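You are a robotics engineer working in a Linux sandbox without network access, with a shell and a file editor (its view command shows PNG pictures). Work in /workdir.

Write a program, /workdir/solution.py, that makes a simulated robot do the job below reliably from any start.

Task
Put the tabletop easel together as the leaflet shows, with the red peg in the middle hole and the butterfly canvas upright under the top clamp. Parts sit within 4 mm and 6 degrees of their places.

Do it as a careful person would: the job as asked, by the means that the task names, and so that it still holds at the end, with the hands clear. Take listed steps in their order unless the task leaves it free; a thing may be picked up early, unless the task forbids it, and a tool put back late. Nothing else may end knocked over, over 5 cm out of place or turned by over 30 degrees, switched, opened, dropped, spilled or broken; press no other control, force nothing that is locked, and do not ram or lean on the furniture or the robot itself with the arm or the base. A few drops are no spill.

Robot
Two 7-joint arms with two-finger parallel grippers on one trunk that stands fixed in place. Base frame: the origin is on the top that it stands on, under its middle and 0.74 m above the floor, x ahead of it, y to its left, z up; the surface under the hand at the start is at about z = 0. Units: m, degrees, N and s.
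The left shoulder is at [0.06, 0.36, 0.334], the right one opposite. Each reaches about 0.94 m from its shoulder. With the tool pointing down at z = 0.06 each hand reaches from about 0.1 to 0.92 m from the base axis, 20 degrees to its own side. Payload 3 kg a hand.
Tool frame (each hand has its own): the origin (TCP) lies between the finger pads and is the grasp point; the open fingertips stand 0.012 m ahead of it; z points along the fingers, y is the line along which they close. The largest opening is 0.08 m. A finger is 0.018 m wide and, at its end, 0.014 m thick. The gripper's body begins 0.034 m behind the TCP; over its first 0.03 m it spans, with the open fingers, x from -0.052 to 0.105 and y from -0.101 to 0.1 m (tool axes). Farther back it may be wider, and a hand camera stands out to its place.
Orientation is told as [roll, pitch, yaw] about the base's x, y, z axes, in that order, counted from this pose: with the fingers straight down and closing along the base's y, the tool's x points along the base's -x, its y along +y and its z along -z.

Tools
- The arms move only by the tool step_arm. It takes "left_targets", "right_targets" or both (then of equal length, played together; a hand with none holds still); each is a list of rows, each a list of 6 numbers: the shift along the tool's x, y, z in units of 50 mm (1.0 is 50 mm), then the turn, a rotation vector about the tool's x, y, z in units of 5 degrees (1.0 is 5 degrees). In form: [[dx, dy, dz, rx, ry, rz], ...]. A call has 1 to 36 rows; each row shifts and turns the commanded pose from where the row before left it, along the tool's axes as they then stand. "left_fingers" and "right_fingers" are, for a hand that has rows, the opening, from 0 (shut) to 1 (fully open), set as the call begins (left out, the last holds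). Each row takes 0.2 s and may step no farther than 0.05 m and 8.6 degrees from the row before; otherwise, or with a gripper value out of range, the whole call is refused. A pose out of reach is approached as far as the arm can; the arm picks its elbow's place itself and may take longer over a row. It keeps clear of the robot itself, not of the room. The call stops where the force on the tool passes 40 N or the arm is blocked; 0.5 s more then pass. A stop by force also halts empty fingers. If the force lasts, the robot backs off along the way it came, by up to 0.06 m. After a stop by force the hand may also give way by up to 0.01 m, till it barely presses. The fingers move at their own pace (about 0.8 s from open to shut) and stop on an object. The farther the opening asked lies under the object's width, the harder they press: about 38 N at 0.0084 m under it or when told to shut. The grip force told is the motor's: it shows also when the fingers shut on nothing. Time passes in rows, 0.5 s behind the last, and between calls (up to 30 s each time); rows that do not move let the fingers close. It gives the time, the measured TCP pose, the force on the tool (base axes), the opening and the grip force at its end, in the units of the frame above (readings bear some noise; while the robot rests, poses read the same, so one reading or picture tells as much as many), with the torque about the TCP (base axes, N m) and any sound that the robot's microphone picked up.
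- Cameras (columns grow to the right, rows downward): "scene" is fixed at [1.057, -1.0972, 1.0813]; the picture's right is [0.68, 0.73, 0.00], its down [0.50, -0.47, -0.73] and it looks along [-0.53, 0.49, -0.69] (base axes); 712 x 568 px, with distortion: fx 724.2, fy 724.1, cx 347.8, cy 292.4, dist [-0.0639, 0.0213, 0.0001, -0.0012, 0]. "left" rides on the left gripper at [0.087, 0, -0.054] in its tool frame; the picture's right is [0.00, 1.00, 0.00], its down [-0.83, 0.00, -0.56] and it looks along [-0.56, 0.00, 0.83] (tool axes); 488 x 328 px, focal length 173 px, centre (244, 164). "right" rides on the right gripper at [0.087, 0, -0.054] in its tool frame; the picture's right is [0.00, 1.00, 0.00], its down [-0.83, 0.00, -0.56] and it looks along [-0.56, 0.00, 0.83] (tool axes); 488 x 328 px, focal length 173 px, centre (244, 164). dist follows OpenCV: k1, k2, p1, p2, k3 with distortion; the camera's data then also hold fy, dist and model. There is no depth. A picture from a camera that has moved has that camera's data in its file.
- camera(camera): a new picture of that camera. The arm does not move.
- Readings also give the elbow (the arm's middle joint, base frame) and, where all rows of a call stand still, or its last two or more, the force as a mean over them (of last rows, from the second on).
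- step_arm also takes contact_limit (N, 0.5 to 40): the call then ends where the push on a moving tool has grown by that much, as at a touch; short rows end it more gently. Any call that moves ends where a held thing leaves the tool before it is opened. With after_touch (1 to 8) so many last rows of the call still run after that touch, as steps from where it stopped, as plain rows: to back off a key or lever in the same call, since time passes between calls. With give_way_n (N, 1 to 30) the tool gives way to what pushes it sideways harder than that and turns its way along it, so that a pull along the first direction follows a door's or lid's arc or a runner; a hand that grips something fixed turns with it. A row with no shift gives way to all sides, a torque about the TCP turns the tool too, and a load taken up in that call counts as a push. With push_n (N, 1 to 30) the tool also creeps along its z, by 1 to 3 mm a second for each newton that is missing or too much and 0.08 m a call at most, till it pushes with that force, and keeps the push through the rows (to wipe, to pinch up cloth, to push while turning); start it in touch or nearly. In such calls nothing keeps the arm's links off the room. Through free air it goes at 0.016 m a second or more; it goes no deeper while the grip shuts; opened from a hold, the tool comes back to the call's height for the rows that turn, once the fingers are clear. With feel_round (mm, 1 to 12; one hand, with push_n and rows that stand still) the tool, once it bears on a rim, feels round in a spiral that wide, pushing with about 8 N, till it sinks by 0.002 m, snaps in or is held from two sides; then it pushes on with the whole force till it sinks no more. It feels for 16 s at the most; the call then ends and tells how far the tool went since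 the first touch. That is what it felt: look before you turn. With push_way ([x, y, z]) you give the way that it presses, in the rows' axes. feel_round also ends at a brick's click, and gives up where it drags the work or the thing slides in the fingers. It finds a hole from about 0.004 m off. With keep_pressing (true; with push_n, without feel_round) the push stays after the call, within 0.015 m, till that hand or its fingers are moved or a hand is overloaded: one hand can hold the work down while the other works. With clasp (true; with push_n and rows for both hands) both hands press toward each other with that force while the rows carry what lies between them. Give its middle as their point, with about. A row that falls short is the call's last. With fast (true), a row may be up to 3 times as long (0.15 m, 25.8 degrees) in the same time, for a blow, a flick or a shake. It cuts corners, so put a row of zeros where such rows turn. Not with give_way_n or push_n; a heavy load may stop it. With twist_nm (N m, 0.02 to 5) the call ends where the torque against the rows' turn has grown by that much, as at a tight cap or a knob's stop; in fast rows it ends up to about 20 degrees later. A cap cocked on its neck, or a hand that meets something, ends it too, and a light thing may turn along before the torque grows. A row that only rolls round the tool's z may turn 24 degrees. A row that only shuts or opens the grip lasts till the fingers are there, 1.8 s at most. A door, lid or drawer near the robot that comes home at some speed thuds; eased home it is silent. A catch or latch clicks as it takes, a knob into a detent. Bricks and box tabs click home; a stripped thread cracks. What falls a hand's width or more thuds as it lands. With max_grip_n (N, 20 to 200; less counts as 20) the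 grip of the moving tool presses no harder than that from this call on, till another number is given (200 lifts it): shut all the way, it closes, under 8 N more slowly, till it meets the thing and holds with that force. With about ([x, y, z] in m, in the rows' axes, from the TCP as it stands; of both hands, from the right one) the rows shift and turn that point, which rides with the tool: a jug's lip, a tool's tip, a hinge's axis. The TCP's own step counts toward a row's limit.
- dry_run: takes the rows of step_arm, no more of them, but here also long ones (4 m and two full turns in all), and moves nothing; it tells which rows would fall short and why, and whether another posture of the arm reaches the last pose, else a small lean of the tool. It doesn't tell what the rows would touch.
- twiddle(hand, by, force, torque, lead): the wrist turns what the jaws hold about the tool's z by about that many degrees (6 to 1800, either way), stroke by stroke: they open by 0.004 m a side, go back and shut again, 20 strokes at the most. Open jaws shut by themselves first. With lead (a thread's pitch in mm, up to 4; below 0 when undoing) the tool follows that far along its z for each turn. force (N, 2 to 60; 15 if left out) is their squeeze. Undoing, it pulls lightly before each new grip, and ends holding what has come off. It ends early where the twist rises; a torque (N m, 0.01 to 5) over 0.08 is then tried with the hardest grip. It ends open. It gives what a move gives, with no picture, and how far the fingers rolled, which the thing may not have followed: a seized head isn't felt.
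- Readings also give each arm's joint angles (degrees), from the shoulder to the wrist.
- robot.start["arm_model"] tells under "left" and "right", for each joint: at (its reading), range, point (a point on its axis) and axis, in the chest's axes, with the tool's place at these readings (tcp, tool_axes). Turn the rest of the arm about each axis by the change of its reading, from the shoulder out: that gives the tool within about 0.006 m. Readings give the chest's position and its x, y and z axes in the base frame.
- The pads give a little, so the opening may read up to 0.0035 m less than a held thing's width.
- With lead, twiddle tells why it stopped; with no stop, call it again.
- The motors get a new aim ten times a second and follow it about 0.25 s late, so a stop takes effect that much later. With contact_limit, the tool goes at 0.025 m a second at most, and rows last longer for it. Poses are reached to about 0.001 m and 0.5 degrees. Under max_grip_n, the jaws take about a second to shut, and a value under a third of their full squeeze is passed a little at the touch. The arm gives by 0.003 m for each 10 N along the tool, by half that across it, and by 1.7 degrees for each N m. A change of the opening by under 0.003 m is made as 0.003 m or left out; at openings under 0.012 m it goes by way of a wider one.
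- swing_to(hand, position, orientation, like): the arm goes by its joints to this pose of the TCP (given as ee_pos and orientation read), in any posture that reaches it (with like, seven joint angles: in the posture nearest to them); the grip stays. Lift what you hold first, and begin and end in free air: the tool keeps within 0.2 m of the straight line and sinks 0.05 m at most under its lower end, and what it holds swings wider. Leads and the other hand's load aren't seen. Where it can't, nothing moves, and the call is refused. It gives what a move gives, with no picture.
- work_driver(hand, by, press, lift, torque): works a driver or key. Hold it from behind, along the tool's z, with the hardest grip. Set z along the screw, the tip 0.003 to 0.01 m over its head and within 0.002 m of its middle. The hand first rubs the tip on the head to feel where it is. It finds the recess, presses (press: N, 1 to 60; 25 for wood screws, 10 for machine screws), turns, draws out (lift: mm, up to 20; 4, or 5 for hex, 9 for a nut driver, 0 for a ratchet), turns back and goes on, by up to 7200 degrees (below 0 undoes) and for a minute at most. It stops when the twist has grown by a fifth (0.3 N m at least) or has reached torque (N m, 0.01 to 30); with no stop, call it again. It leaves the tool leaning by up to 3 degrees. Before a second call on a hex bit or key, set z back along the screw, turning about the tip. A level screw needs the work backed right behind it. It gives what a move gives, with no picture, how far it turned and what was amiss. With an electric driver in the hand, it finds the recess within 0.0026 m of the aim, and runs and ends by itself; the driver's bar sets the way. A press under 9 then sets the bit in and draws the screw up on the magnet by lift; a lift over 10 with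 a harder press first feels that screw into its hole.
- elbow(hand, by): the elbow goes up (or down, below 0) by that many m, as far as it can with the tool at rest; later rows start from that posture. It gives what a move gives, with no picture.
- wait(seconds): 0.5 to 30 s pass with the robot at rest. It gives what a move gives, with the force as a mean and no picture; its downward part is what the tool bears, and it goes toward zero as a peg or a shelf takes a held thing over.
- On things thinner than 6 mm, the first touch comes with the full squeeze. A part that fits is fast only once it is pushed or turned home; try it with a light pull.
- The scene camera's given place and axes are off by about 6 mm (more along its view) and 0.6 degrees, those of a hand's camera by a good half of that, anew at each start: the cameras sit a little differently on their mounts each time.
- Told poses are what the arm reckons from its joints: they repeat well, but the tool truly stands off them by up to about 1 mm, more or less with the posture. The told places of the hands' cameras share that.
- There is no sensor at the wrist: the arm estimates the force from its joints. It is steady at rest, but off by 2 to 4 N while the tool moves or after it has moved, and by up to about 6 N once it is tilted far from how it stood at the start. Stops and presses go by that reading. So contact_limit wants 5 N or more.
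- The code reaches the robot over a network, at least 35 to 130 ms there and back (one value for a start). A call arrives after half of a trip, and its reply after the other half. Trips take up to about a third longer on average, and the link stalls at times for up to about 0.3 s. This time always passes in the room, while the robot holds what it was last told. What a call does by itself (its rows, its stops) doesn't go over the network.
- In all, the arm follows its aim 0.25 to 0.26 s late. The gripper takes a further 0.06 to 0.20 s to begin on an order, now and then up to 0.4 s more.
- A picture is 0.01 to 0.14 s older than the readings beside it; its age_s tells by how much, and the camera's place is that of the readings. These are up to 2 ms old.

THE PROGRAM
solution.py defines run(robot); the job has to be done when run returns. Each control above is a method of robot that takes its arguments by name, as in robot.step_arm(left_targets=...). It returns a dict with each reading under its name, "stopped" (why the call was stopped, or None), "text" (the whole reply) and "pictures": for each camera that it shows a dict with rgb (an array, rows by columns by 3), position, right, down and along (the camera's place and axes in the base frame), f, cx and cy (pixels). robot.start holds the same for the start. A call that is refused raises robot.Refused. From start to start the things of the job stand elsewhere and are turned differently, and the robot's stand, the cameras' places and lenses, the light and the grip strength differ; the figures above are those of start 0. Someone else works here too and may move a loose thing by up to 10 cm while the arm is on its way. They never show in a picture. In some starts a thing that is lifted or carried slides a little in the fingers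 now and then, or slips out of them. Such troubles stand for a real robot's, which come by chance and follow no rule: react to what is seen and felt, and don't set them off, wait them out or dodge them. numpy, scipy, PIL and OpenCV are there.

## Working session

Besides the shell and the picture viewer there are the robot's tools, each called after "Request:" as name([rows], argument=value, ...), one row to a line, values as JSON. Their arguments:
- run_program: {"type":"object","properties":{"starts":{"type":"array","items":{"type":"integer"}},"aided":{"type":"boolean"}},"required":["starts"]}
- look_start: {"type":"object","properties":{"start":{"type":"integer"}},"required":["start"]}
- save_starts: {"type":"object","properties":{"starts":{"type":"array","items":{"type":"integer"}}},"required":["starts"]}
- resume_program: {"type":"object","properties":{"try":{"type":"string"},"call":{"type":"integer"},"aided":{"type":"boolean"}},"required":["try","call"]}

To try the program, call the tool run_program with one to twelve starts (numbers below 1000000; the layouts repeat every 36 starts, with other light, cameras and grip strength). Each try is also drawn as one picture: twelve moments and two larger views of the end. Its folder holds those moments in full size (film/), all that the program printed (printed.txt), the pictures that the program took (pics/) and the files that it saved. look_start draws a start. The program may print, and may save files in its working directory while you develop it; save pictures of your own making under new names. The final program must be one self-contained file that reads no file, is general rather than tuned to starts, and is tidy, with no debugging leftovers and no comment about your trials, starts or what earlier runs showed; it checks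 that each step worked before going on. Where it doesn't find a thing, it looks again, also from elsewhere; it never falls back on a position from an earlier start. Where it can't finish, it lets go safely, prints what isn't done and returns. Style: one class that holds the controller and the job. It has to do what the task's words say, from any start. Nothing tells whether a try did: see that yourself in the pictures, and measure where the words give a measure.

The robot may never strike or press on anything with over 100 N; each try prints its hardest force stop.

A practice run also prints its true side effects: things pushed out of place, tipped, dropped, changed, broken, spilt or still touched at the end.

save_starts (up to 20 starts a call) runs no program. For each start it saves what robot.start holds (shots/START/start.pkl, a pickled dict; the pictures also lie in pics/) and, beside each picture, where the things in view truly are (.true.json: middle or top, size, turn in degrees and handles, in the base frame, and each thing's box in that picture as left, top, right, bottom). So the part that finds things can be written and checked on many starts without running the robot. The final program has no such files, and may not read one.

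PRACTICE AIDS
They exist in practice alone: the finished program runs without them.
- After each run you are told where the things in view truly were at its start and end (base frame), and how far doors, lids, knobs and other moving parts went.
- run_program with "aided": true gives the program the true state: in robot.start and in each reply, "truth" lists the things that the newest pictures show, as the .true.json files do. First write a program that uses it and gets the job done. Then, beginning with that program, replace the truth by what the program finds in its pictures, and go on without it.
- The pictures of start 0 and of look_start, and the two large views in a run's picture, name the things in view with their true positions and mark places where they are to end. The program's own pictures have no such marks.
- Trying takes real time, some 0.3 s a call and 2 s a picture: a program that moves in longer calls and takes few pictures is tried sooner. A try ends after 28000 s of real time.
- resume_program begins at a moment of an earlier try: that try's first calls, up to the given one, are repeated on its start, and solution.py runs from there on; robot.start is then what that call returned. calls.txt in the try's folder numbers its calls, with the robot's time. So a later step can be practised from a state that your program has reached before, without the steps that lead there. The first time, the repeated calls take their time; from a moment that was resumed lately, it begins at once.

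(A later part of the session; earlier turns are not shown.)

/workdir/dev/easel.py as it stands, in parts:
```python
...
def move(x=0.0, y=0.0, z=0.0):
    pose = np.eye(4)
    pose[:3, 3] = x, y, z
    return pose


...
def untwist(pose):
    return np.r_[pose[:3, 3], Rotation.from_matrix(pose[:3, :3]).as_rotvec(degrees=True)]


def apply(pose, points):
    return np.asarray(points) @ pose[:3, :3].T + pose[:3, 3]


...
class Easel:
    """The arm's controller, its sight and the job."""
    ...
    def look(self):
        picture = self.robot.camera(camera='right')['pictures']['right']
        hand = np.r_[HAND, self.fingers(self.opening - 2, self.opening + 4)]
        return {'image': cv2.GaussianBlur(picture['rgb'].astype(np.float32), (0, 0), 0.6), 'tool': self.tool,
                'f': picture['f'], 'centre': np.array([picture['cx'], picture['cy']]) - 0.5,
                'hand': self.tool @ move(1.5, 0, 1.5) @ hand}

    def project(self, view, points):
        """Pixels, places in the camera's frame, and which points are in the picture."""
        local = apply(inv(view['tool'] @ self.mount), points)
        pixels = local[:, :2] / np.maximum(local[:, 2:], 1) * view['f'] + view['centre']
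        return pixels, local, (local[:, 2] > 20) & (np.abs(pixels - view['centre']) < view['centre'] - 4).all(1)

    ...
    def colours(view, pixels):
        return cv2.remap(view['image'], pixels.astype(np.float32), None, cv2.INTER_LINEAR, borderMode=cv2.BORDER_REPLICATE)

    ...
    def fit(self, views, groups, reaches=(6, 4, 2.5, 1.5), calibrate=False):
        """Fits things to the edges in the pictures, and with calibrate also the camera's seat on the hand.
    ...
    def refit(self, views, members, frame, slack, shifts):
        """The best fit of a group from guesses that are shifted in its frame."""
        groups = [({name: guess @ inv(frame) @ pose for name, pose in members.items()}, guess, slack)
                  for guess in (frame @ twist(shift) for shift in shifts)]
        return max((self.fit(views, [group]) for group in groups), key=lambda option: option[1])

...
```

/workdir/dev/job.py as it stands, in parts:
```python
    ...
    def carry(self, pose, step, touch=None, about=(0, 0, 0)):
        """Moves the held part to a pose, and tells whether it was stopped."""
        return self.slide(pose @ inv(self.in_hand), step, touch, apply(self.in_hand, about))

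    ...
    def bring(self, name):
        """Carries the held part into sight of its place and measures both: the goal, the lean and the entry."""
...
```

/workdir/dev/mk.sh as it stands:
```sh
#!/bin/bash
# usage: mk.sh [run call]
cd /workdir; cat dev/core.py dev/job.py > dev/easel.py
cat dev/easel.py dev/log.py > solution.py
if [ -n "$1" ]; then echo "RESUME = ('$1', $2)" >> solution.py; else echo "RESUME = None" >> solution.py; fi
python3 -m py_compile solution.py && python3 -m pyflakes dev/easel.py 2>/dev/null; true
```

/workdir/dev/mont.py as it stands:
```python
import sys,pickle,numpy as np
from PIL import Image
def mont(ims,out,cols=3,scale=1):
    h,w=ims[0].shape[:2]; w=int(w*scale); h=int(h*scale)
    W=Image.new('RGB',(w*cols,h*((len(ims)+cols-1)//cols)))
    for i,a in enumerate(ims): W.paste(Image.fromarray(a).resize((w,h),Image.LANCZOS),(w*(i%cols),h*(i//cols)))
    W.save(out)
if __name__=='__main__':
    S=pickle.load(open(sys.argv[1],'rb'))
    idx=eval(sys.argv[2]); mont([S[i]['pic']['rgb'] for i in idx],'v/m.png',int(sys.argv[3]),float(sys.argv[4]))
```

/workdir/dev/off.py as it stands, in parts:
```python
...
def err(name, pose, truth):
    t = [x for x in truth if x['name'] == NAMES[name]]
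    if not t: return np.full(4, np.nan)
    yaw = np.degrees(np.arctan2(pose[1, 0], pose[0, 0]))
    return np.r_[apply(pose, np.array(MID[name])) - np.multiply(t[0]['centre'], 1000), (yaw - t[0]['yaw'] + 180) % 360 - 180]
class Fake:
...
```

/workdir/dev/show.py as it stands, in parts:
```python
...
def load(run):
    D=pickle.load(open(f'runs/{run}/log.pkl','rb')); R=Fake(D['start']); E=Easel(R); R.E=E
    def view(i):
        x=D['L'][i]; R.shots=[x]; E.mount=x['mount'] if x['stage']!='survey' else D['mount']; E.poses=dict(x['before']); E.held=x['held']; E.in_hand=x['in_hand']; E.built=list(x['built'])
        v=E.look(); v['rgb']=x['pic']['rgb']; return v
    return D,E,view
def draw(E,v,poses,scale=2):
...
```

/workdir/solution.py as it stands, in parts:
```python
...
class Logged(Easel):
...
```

View /workdir/v/m.png

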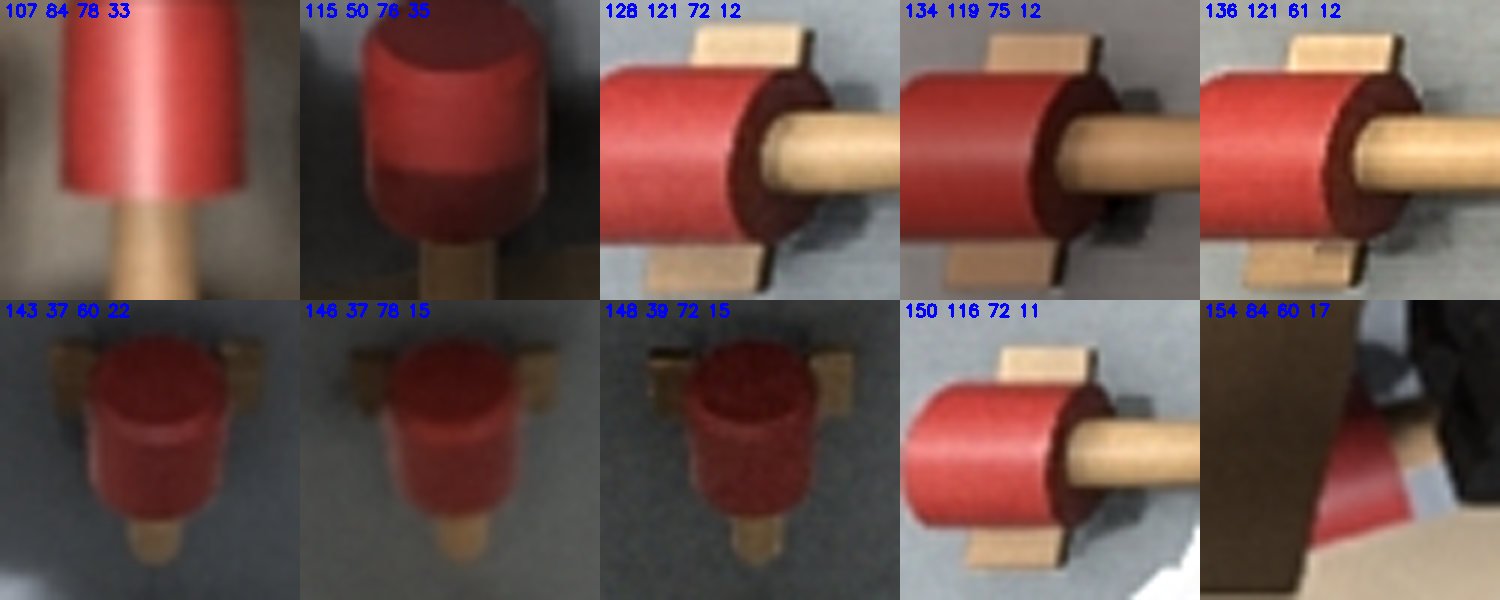

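```bash
cd /workdir && cat > dev/t43.py <<'E'
from show import *
P=pickle.load(open('pegs.pkl','rb')); ims=[]
def mk(o,key='x'):
    R=Fake(o['start']); E=Easel(R); R.E=E; x=o[key]; R.shots=[x]; E.mount=x['mount']; E.poses=dict(x['before']); E.held=x['held']; E.in_hand=x['in_hand']; E.built=list(x['built'])
    v=E.look(); v['rgb']=x['pic']['rgb']; return E,v
if __name__=='__main__':
  for o in P:
    E,v=mk(o); x=o['x']; T=E.tool@E.in_hand; load={'peg':T}
    t=[a for a in x['truth'] or [] if a['name']=='ledge peg']
    true=(E.tool[:3,:3].T@(-err('peg',T,x['truth'])[:3])) if t else np.zeros(3)
    p0,s0=E.fit([v],[(load,E.tool,(0.8, 1.5, 1.5, 0.2, 0.7, 0.2))],(4,3,2.5,2,1.5,1.5))
    fr=E.tool@move(*apply(E.in_hand,(0,-9,0)))
    p1,s1=E.refit([v],load,fr,(3,1.5,3,.2,4,.2),[(a,0,b,0,c,0) for a in (0,-4) for b in (0,-3,3,6) for c in (0,-8,8)])
    def d(p):
        q=inv(T)@p['peg']; tip=apply(q,(0,20,0)); return f'{tip[0]:.1f},{tip[1]-20:.1f},{tip[2]:.1f} p{untwist(q)[3]:.0f}'
    print(o['run'][1:3]+'_'+o['run'][9:],o['res'],'true',true.round().astype(int),'|',d(p0),f'{s0:.2f} |',d(p1),f'{s1:.2f}')
    if o['res']!='ok':
        for p in (p0,p1): ims.append(np.ascontiguousarray(draw(E,v,p,4)[192*4:256*4,219*4:269*4]))
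  mont(ims,'v/m.png',8,1)
E
OMP_NUM_THREADS=1 python3 dev/t43.py
```

```text
20_48 miss true [0 0 5] | 1.0,-0.0,0.0 p-0 0.28 | 0.3,0.8,-4.5 p-2 0.63
20_52 ok true [ 0 -1  0] | 0.0,-0.0,-0.2 p-0 0.58 | 0.5,1.8,-10.2 p-12 0.62
20_53 ok true [0 0 0] | 1.7,-0.1,0.1 p-0 0.49 | 1.3,3.4,-3.7 p-10 0.65
20_54 miss true [1 0 2] | -0.2,-0.0,0.1 p-0 0.22 | 0.4,3.0,-1.9 p4 0.63
20_55 ok true [0 0 1] | 0.5,-0.1,0.1 p-0 0.39 | 0.4,-1.0,-5.8 p-10 0.72
20_56 ok true [3 0 0] | -0.3,-0.1,0.8 p-0 0.41 | 0.8,5.4,-9.3 p-12 0.73
20_57 miss true [ 1  1 -1] | 0.6,-0.1,0.5 p-0 0.53 | 0.8,-1.0,-6.9 p-12 0.78
20_59 ok true [-1  0  1] | 1.0,0.0,-0.5 p-0 0.49 | 0.4,5.7,-9.3 p-10 0.67
23_48 ok true [-1  1  1] | 0.9,-0.0,0.1 p-0 0.64 | 0.9,-1.5,0.2 p-1 0.71
23_49 ok true [0 0 0] | 0.3,-0.0,-0.1 p-0 0.43 | 0.5,3.4,-3.7 p-9 0.65
23_50 ok true [1 0 2] | 0.1,0.2,-1.6 p-0 0.50 | 0.1,0.2,-8.8 p-11 0.74
23_51 ok true [0 0 1] | 0.7,0.0,-0.3 p-0 0.52 | 0.7,-1.8,0.0 p-0 0.67
23_54 ok true [0 0 1] | 0.1,0.0,-0.7 p-0 0.49 | -0.2,-2.0,-3.7 p-9 0.64
23_56 ok true [ 2 -1  0] | 0.2,-0.1,0.8 p-0 0.36 | 1.0,5.6,-9.1 p-11 0.68
26_61 miss true [-1  0  3] | 0.7,0.1,-0.7 p-0 0.62 | 0.7,0.3,-9.5 p-13 0.74
26_62 miss true [-2  0  5] | 1.2,0.0,-0.3 p-0 0.45 | 1.1,0.9,-7.2 p-10 0.77
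26_62 ok true [-2  0  3] | 1.1,0.1,-0.6 p0 0.59 | 1.1,0.8,-7.8 p-11 0.74
26_63 ok true [-1 -2  0] | 0.4,-0.1,-0.1 p-0 0.50 | 0.3,-1.0,-6.7 p-10 0.72
26_64 ok true [0 0 0] | 0.2,0.0,-0.6 p-0 0.40 | 0.2,1.7,-9.7 p-11 0.67
26_65 ok true [0 0 1] | 0.2,-0.0,-0.2 p-0 0.45 | -0.1,1.8,-10.4 p-12 0.71
26_66 ok true [-1  0  0] | 0.9,-0.1,0.1 p-0 0.62 | 0.9,-0.4,-5.0 p-8 0.74
26_67 ok true [0 0 0] | 1.0,-0.1,0.5 p-0 0.37 | 1.0,-0.7,-4.8 p-8 0.72
26_68 ok true [0 0 1] | 0.2,-0.0,-0.4 p-0 0.44 | 0.3,0.4,-7.1 p-10 0.66
26_69 ok true [ 0  0 -1] | 0.7,-0.1,0.1 p-0 0.40 | 0.6,-0.9,-6.2 p-10 0.73
26_70 ok true [0 0 1] | 0.5,-0.1,0.5 p-0 0.51 | 0.5,-1.7,0.4 p-1 0.60
26_71 ok true [1 0 2] | -0.0,-0.0,-0.3 p-0 0.47 | -0.2,1.9,-10.3 p-12 0.69
30_60 miss true [0 0 2] | 0.2,0.1,-1.0 p-0 0.52 | 0.1,0.4,-7.8 p-10 0.74
30_72 ok true [0 0 0] | 0.8,-0.0,-0.2 p-0 0.49 | 0.8,4.4,1.5 p6 0.66
30_73 ok true [ 1 -1  1] | 0.2,-0.1,-0.4 p-0 0.41 | 0.3,-1.0,-6.6 p-10 0.73
30_74 ok true [-1  0  0] | 0.0,-0.1,0.2 p-0 0.56 | 0.2,-0.9,-6.5 p-11 0.63
30_75 ok true [2 0 0] | 0.0,-0.0,-0.1 p-0 0.44 | -0.1,2.9,2.0 p6 0.61
30_76 miss true [1 0 5] | -0.0,0.3,-2.4 p-0 0.39 | 0.7,3.5,-8.6 p-11 0.60
30_76 miss true [ 1 -1  3] | -0.1,0.2,-1.7 p-0 0.31 | 0.5,4.1,-7.6 p-11 0.64
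30_76 miss true [1 0 1] | 0.5,0.2,-1.4 p-0 0.54 | 0.4,2.5,-6.5 p-12 0.59
30_77 ok true [1 0 0] | -0.1,-0.0,-0.3 p-0 0.40 | 0.1,-1.8,-3.1 p-9 0.65
30_78 miss true [-1  0  3] | 0.8,0.0,-0.3 p-0 0.43 | 0.7,-0.2,-2.4 p-3 0.63
30_78 ok true [1 0 0] | 0.6,-0.1,-0.0 p-0 0.52 | 0.7,5.8,-9.1 p-10 0.63
```

View /workdir/v/m.png

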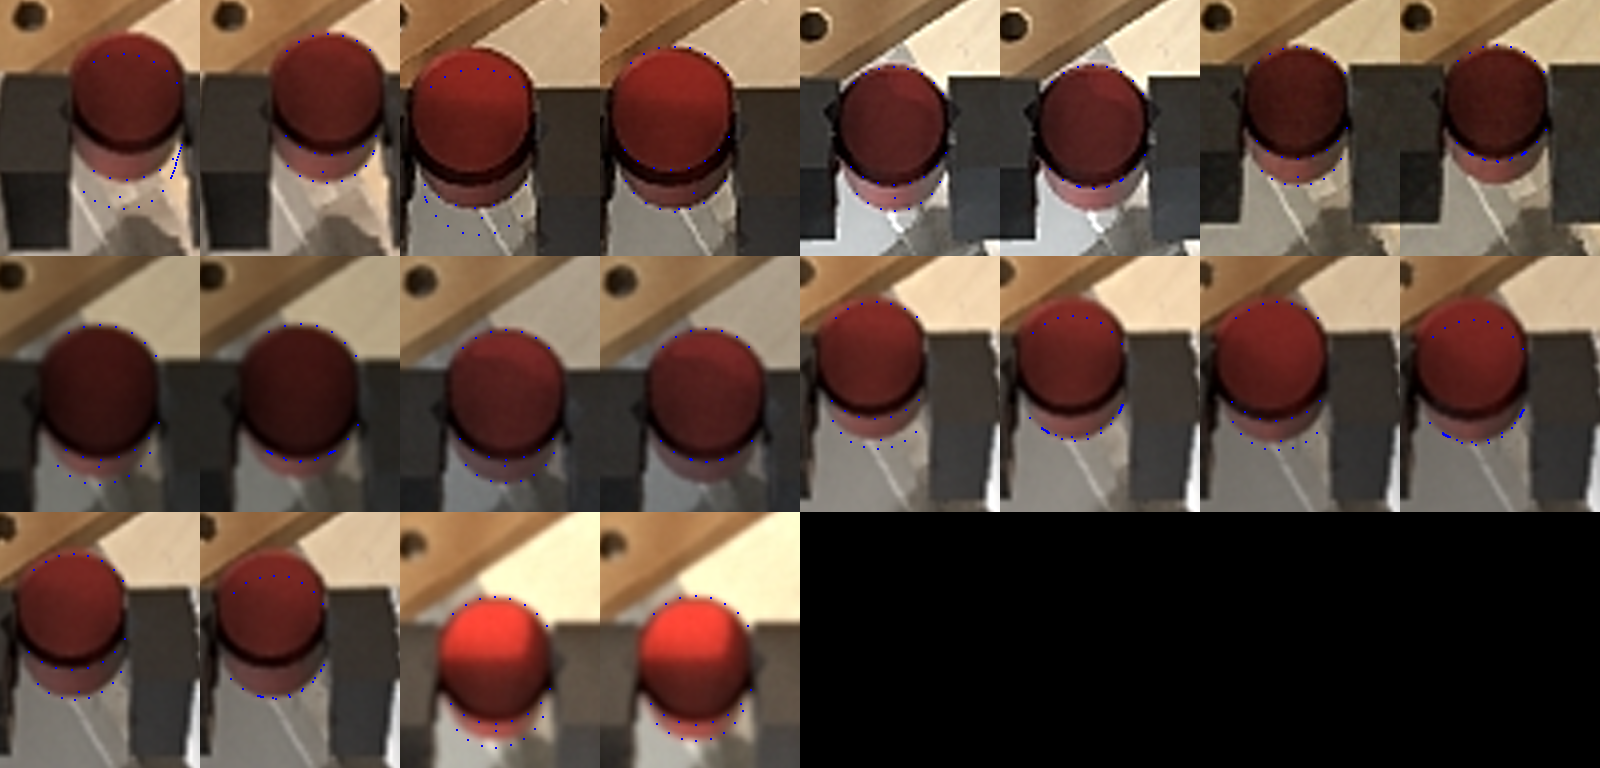

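```bash
cd /workdir && cat > dev/t44.py <<'E'
from show import *
import glob
for f in sorted(glob.glob('runs/0[23]*/log.pkl')):
    run=f.split('/')[1]
    if run[:3] not in ('020','023','026','030'): continue
    L=pickle.load(open(f,'rb'))['L']
    for i,x in enumerate(L):
        n=x['held']
        if n and n!='peg' and x['stage'].startswith('put ') and n in x.get('after',{}):
            d=untwist(inv(x['tool'])@x['after'][n]@inv(x['in_hand']))
            if norm(d[:3])>3 or abs(d[4])>2.5:
                j=max(k for k in range(i) if not L[k]['held']); g0=-L[j]['tool'][2,:3]; g1=-x['tool'][2,:3]
                print(run[1:3]+'_'+run[9:],n,d[[0,2,4]].round(1),'g',g0[[0,2]].round(1),g1[[0,2]].round(1),'res',(x['tool'][:3,:3].T@-err(n,x['after'][n],x['truth'] or [])[:3]).round())
E
OMP_NUM_THREADS=1 python3 dev/t44.py
```

```text
20_52 clamp [ 1.  -0.5  2.7] g [-0.5  0.8] [-0.3  0.9] res [-0.  1. -0.]
20_56 mast [-0.7 -4.9  0. ] g [-0.8  0.6] [0.6 0.8] res [ 0. -1.  3.]
20_57 foot [-7.3  5.1 -3.4] g [-0.7  0.7] [-0.7  0.7] res [-7. -1. 10.]
20_57 foot [-7.8  8.4  0.1] g [-0.7  0.7] [-0.7  0.7] res [ 0.  0. -1.]
23_48 ledge [-1.1  1.2 -3.9] g [-0.6  0.8] [-0.6  0.8] res [0. 0. 0.]
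23_51 canvas [ 2.6 -2.1  0.1] g [-0.7  0.7] [-0.7  0.7] res [-1.  1. -0.]
23_54 ledge [ 0.8 -0.7  2.7] g [-0.7  0.7] [-0.7  0.7] res [ 1. -0. -1.]
23_54 canvas [-10.3   8.2  -2.6] g [-0.7  0.8] [-0.6  0.7] res [-1. -0.  3.]
26_69 ledge [0.  0.  2.5] g [-0.7  0.7] [-0.7  0.7] res [ 1.  1. -1.]
30_78 canvas [ 3.  -1.6  0.3] g [-0.7  0.7] [-0.7  0.7] res [-3.  1.  0.]
30_78 canvas [-16.9  14.2   0. ] g [0.3 1. ] [-0.7  0.7] res [-25. -66.  -2.]
```

```bash
cd /workdir && cat > dev/t45.py <<'E'
from t43 import *
sel=[o for o in P if o['res']!='ok']+[o for o in P if o['res']=='ok'][:2]; ims=[]
for o in sel:
    a=[]
    for k in ('pre','x'):
        im=o[k]['pic']['rgb'][192:256,219:269].astype(np.float32); im=255*(im/255)**(0.5 if k=='pre' else 0.8)
        im=cv2.resize(im,None,fx=3,fy=3,interpolation=cv2.INTER_CUBIC).clip(0,255).astype(np.uint8); im[::24,::6]=(0,255,0); a.append(im)
    im=np.ascontiguousarray(np.hstack(a)); cv2.putText(im,o['run'][1:3]+'_'+o['run'][9:]+f" {o['x']['opening']:.1f}",(4,14),0,.45,(0,0,255),1); ims.append(im)
mont(ims,'v/m.png',4,1)
E
OMP_NUM_THREADS=1 python3 dev/t45.py
```

```text
(no output)
```

View /workdir/v/m.png

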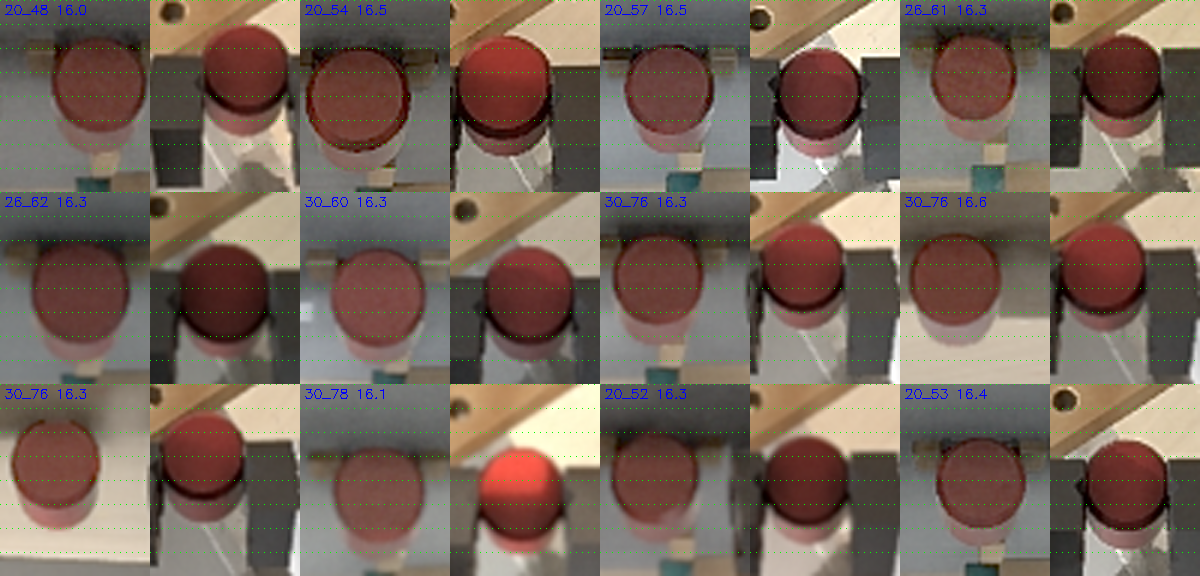

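```bash
cd /workdir && cp dev/core.py dev/core_v5.py && cp dev/job.py dev/job_v5.py && grep -n "BEGIN" runs/030_start72/notes.txt | head -8; dev/mk.sh 030_start72 $(grep "put peg. BEGIN" runs/030_start72/notes.txt | head -1 | sed -E 's/\[([0-9]+) .*/\1/'); tail -1 solution.py; cat > dev/exp_peg.py <<'E'

def _exp(s, name):
    def foot():
        s.look(); t = [x for x in s.L[-1]['truth'] if x['name'] in ('easel foot', 'ledge peg')]
        return {x['name'][-4:]: np.r_[np.multiply(x['centre'], 1000), x['yaw']] for x in t}
    for dx, dz in OFFS:
        s.misses = 1
        goal, lean, entry = s.bring('peg')
        s.carry(entry, 10, 8)
        mast = s.poses['mast']
        s.poses.update(s.fit([s.look()], [({'mast': mast}, goal, (1, 0.1, 1.5, 0.1, 0.1, 0.1))], (2.5, 2, 1.5, 1.5))[0])
        goal = s.poses['mast'] @ move(dx, 0, dz) @ inv(mast) @ goal
        s.carry(goal @ move(y=-25), 4); a = foot()
        s.carry(goal @ move(y=-4), 1.5); b = foot()
        print(dx, dz, 'foot moved', (b['foot'] - a['foot']).round(1), 'F', s.reply['right_wrist_force'])
        s.carry(goal @ move(y=-27), 3); c = foot()
        d = (c['foot'] - a['foot'])[:2]
        for p in s.built: s.poses[p] = move(*d) @ s.poses[p]
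    raise LookupError('done')
Logged.build = _exp
Logged.give_up = lambda s: None
E
cat dev/exp_peg.py >> solution.py; echo "OFFS = [(0,0),(0,1.2),(1,1.2),(-1,1.2),(0,2.4),(0,-1),(0,0.6)]" >> solution.py
```

```text
16:[18 pick_up foot] BEGIN
27:[28 stand_foot] BEGIN
34:[34 pick_up mast] BEGIN
46:[45 put mast] BEGIN
68:[61 pick_up peg] BEGIN
79:[73 put peg] BEGIN
97:[89 pick_up ledge] BEGIN
109:[100 put ledge] BEGIN
RESUME = ('030_start72', 73)
```

Request:
resume_program(try="030_start72", call=73, aided=true)

```text
start 72: the program ran to its end; ended at 239 s after 81 calls; force stops 0; side effects: easel peg is still touched; picture: runs/031_start72/film.png
truly, at the start (base frame, m): easel foot middle [0.303, -0.641, 0.035], turned 130.0 degrees; easel mast middle [0.311, -0.22, 0.021], turned 173.0 degrees; ledge peg middle [0.395, -0.109, 0.015], turned 83.0 degrees; canvas ledge middle [0.404, -0.333, 0.019], turned -171.0 degrees; butterfly canvas middle [0.254, -0.152, 0.071], turned 83.0 degrees; top clamp middle [0.446, -0.175, 0.013], turned -111.0 degrees; easel parts board middle [0.326, -0.221, 0.01], turned 83.0 degrees; easel leaflet middle [0.06, -0.697, 0.133], turned 90.0 degrees
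truly, at the end (base frame, m): easel foot middle [0.373, -0.702, 0.035], turned -171.0 degrees; easel mast middle [0.381, -0.753, 0.169], turned -171.0 degrees; ledge peg middle [0.373, -0.707, 0.121], turned -154.0 degrees; canvas ledge middle [0.404, -0.333, 0.019], turned -171.0 degrees; butterfly canvas middle [0.254, -0.152, 0.071], turned 83.0 degrees; top clamp middle [0.446, -0.175, 0.013], turned -111.0 degrees; easel leaflet middle [0.06, -0.697, 0.133], turned 90.0 degrees
0 0 foot moved [0. 0. 0. 0.] F [1.4, 2.4, 1.0]
0 1.2 foot moved [ 1. -2.  0.  0.] F [1.0, 2.8, -2.0]
1 1.2 foot moved [ 0. -3.  0.  0.] F [1.0, 1.8, -1.6]
-1 1.2 foot moved [ 1. -2.  0.  0.] F [0.8, 2.3, -0.3]
0 2.4 foot moved [ 1. -4.  0. -1.] F [-0.5, 2.3, -2.1]
0 -1 foot moved [0. 0. 0. 0.] F [-0.5, 3.5, 2.3]
0 0.6 foot moved [ 1. -2.  0.  0.] F [-1.0, 2.5, -2.9]
Stopped: done. Not in place: peg, ledge, canvas, clamp.
built 2 cpu 20
```

```bash
cd /workdir && sed -i '$d' solution.py && echo "OFFS = [(0,-1.5),(0,3.5),(1.8,1.5),(-1.8,1.5),(0,-2.1),(2.6,2)]" >> solution.py
```

```text
(no output)
```

Request:
resume_program(try="030_start72", call=73, aided=true)

```text
start 72: the program ran to its end; ended at 225 s after 70 calls; force stops 0; side effects: easel peg is still touched; picture: runs/032_start72/film.png
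truly, at the start (base frame, m): easel foot middle [0.303, -0.641, 0.035], turned 130.0 degrees; easel mast middle [0.311, -0.22, 0.021], turned 173.0 degrees; ledge peg middle [0.395, -0.109, 0.015], turned 83.0 degrees; canvas ledge middle [0.404, -0.333, 0.019], turned -171.0 degrees; butterfly canvas middle [0.254, -0.152, 0.071], turned 83.0 degrees; top clamp middle [0.446, -0.175, 0.013], turned -111.0 degrees; easel parts board middle [0.326, -0.221, 0.01], turned 83.0 degrees; easel leaflet middle [0.06, -0.697, 0.133], turned 90.0 degrees
truly, at the end (base frame, m): easel foot middle [0.385, -0.728, 0.035], turned -176.0 degrees; easel mast middle [0.389, -0.78, 0.169], turned -176.0 degrees; ledge peg middle [0.385, -0.727, 0.124], turned -162.0 degrees; canvas ledge middle [0.404, -0.333, 0.019], turned -171.0 degrees; butterfly canvas middle [0.254, -0.152, 0.071], turned 83.0 degrees; top clamp middle [0.446, -0.175, 0.013], turned -111.0 degrees; easel leaflet middle [0.06, -0.697, 0.133], turned 90.0 degrees
0 -1.5 foot moved [ 1. -5. 11.  0.] F [-6.0, 8.2, 13.1]
0 3.5 foot moved [ 0. -6. 12.  0.] F [0.6, 5.5, 1.5]
1.8 1.5 foot moved [ 2. -6. 12.  0.] F [-0.4, 4.6, 3.1]
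-1.8 1.5 foot moved [ 0. -6. 12.  0.] F [0.6, 4.8, 2.4]
0 -2.1 foot moved [ 1. -7. 13.  0.] F [0.3, 4.7, -0.2]
2.6 2 foot moved [ 0. -5. 11.  0.] F [-1.7, 6.0, 5.2]
Stopped: done. Not in place: peg, ledge, canvas, clamp.
built 2 cpu 17
```

```bash
cd /workdir && cat > dev/t46.py <<'E'
from show import *
ims=[]
for run in ('031_start72','032_start72'):
    L=pickle.load(open(f'runs/{run}/log.pkl','rb'))['L']
    for i in ([0,5,25,30] if run[2]=='1' else [0,5,10,25]):
        x=L[i]; im=cv2.resize(x['pic']['rgb'][192:256,219:269],None,fx=4,fy=4,interpolation=cv2.INTER_CUBIC); im[::16,::8]=(0,255,0); ims.append(im)
        print(run,i,x['tool'][:3,:3].T@-err('peg',x['tool']@L[0]['in_hand'],x['truth'])[:3],[t['tilt'] for t in x['truth'] if 'peg' in t['name']],round(x['opening'],1))
mont(ims,'v/m.png',8,1)
E
OMP_NUM_THREADS=1 python3 dev/t46.py
```

```text
031_start72 0 [-0.   0.2 -0.2] [78] 16.5
031_start72 5 [ 0.2 -0.1  0.2] [78] 16.5
031_start72 25 [ 0.2 -0.5 -0.4] [78] 16.5
031_start72 30 [ 0.4 -0.2  0.3] [78] 16.5
032_start72 0 [ 0.4 -0.2 -0.3] [78] 16.5
032_start72 5 [-0.1 -1.  -2.5] [86] 16.5
032_start72 10 [ 0.3 -0.2 -3.7] [86] 16.5
032_start72 25 [-0.5  0.3 -3. ] [86] 16.5
```

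View /workdir/v/m.png

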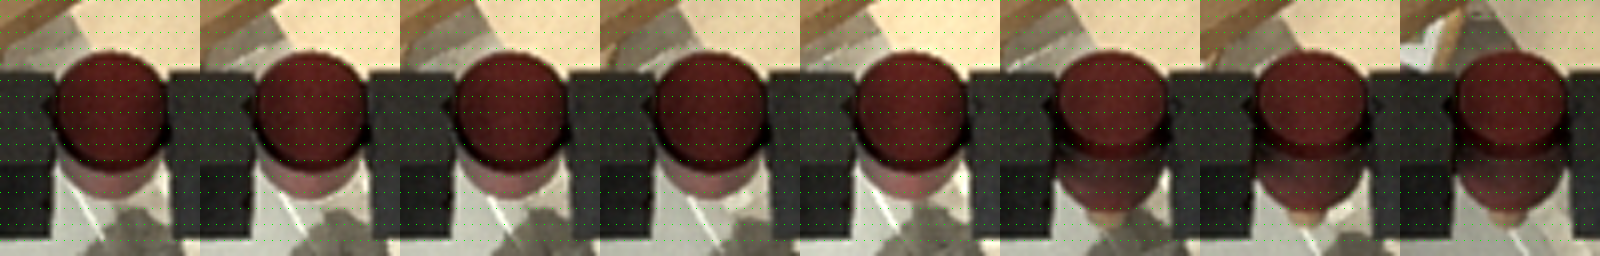

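```bash
cd /workdir && cat > dev/t47.py <<'E'
from t43 import *
def redness(c): return (c[...,0]+c[...,2]-2*c[...,1])/(c.sum(-1)+20)
def rim(E,v,T,y,sign,r=8.5):
    # outward offset in px of the red outline at the top (sign -1) or bottom (+1)
    a=np.radians(np.arange(-30,31,6)); pts=apply(T,np.c_[r*np.sin(a),0*a+y,sign*r*np.cos(a)])
    px=E.project(v,pts)[0]; c=E.project(v,apply(T,[(0,y,0)]))[0]; n=px-c; n/=norm(n,axis=1,keepdims=True)
    st=np.arange(-9,9.01,.25); prof=E.colours(v,px[:,None]+st[:,None]*n[:,None]).mean(0)
    return st,prof
if __name__=='__main__':
  import matplotlib; matplotlib.use('Agg'); import matplotlib.pyplot as plt
  fig,ax=plt.subplots(4,6,figsize=(16,8)); ax=ax.ravel(); k=0; out=[]
  for j,o in enumerate(P):
    E,v=mk(o); x=o['x']; T=E.tool@E.in_hand
    t=[a for a in x['truth'] or [] if a['name']=='ledge peg']
    tl=np.degrees(np.arccos(abs(T[2,1]))); out.append(f"{o['run'][1:3]}_{o['run'][9:]}{'!' if o['res']!='ok' else ''}:{t[0]['tilt']-tl:.1f}")
    if j%3==0 and k<24:
        for y,s in ((-17.3,-1),(0,1)):
            st,p=rim(E,v,T,y,s); 
            for c,col in enumerate('rgb'): ax[k].plot(st,p[:,c],col)
            ax[k].plot(st,redness(p)*400,'k'); ax[k].set_title(out[-1],fontsize=8); ax[k].grid(); k+=1
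  print(*out); plt.tight_layout(); plt.savefig('v/m.png',dpi=80)
E
OMP_NUM_THREADS=1 python3 dev/t47.py
```

```text
Traceback (most recent call last):
  File "/workdir/dev/t47.py", line 10, in <module>
    import matplotlib; matplotlib.use('Agg'); import matplotlib.pyplot as plt
    ^^^^^^^^^^^^^^^^^
ModuleNotFoundError: No module named 'matplotlib'
```

View /workdir/v/m.png

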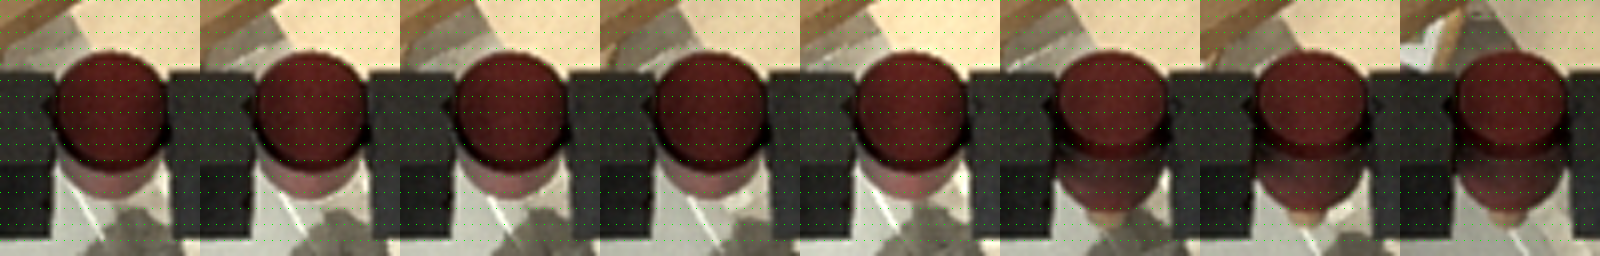

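```bash
cd /workdir && cat > dev/t47.py <<'E'
from t43 import *
def redness(c): return (c[...,0]+c[...,2]-2*c[...,1])/(c.sum(-1)+20)
def rim(E,v,T,y,sign,r=8.5):
    a=np.radians(np.arange(-30,31,6)); pts=apply(T,np.c_[r*np.sin(a),0*a+y,sign*r*np.cos(a)])
    px=E.project(v,pts)[0]; c=E.project(v,apply(T,[(0,y,0)]))[0]; n=px-c; n/=norm(n,axis=1,keepdims=True)
    st=np.arange(-9,9.01,.125); prof=E.colours(v,px[:,None]+st[:,None]*n[:,None]).mean(0)
    red=redness(prof); k=np.flatnonzero(red>0.07).max()
    g=norm(np.gradient(prof**1.5,axis=0),axis=1)*(np.abs(st-st[k])<1.6)
    q=prof[:,0]+prof[:,2]-2*prof[:,1]; g2=-np.gradient(q)*(np.abs(st-st[k])<2.1)
    return st[k],st[g.argmax()],st[g2.argmax()]
if __name__=='__main__':
  for j,o in enumerate(P):
    E,v=mk(o); x=o['x']; T=E.tool@E.in_hand
    t=[a for a in x['truth'] or [] if a['name']=='ledge peg']
    tl=np.degrees(np.arccos(abs(T[2,1])))
    T=E.fit([v],[({'peg':T},E.tool,(.01,1.5,.01,.01,.01,.01))],(4,3,2))[0]['peg']
    a,b=rim(E,v,T,-17.3,-1),rim(E,v,T,0,1)
    print(f"{o['run'][1:3]}_{o['run'][9:]}{'!' if o['res']!='ok' else ' '} {t[0]['tilt']-tl:4.1f} top {a[1]:4.1f} {a[2]:4.1f} bot {b[1]:4.1f} {b[2]:4.1f}",end=' || ' if j%2==0 else '\n')
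E
OMP_NUM_THREADS=1 python3 dev/t47.py
```

```text
20_48! -0.7 top  5.2  5.2 bot -6.1 -6.6 || 20_52   0.2 top  0.8 -0.1 bot -0.1 -0.8
20_53   0.7 top  0.5  0.0 bot  0.5  0.5 || 20_54! -1.5 top  4.8  4.9 bot -6.0 -6.0
20_55   0.3 top  0.4  0.2 bot  0.8  0.8 || 20_56  -0.7 top -0.8 -1.6 bot  2.9  2.4
20_57! -0.3 top  0.0 -0.2 bot  1.1  1.0 || 20_59  -0.7 top  1.4  0.6 bot -4.1 -0.6
23_48  -0.6 top  0.5 -0.5 bot  0.4  0.4 || 23_49  -0.0 top  0.9  0.1 bot  0.2  0.2
23_50  -0.6 top  2.8  2.0 bot -2.6 -2.6 || 23_51   0.6 top  1.2  0.0 bot  0.0 -0.6
23_54  -0.5 top  1.9  1.9 bot -1.1 -1.2 || 23_56  -0.5 top -0.9 -1.5 bot  2.1  2.1
26_61! -0.8 top  1.1  1.1 bot -1.2 -1.6 || 26_62! -1.5 top  0.8  0.0 bot -1.9 -1.8
26_62   0.6 top  1.0  1.2 bot -0.6 -0.6 || 26_63   0.5 top  0.8  0.0 bot  0.1  0.2
26_64   0.2 top  1.6  1.1 bot -0.6 -0.6 || 26_65   0.5 top  1.2  0.9 bot  0.1  0.1
26_66   0.1 top  0.0 -0.1 bot  0.1  0.6 || 26_67  -0.5 top  0.0 -1.4 bot -2.1  1.2
26_68  -0.5 top  1.2  0.5 bot  0.1  0.1 || 26_69   0.0 top  0.6 -0.5 bot  0.2  0.1
26_70   0.5 top -0.4 -1.5 bot  0.9  0.4 || 26_71   0.0 top  1.2  0.9 bot  0.0 -0.4
30_60! -0.5 top  1.9  1.1 bot -1.5 -1.9 || 30_72   0.8 top  0.8 -0.1 bot -0.1  0.1
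30_73   0.2 top  1.1  0.6 bot -0.2 -0.2 || 30_74  -0.3 top  0.1 -0.4 bot  0.5  0.1
30_75  -0.4 top  0.6 -0.1 bot  0.1  0.0 || 30_76! -1.5 top  3.9  4.2 bot -5.9 -6.0
30_76! -2.3 top  2.6  3.2 bot -4.9 -4.9 || 30_76!  0.7 top  1.9  2.6 bot -3.1 -2.8
30_77   0.4 top  1.1  0.8 bot  0.1  0.1 || 30_78! -1.3 top  0.9 -0.4 bot -1.9 -2.4
30_78   0.2 top  0.4  0.2 bot  0.1 -0.4 || 
```

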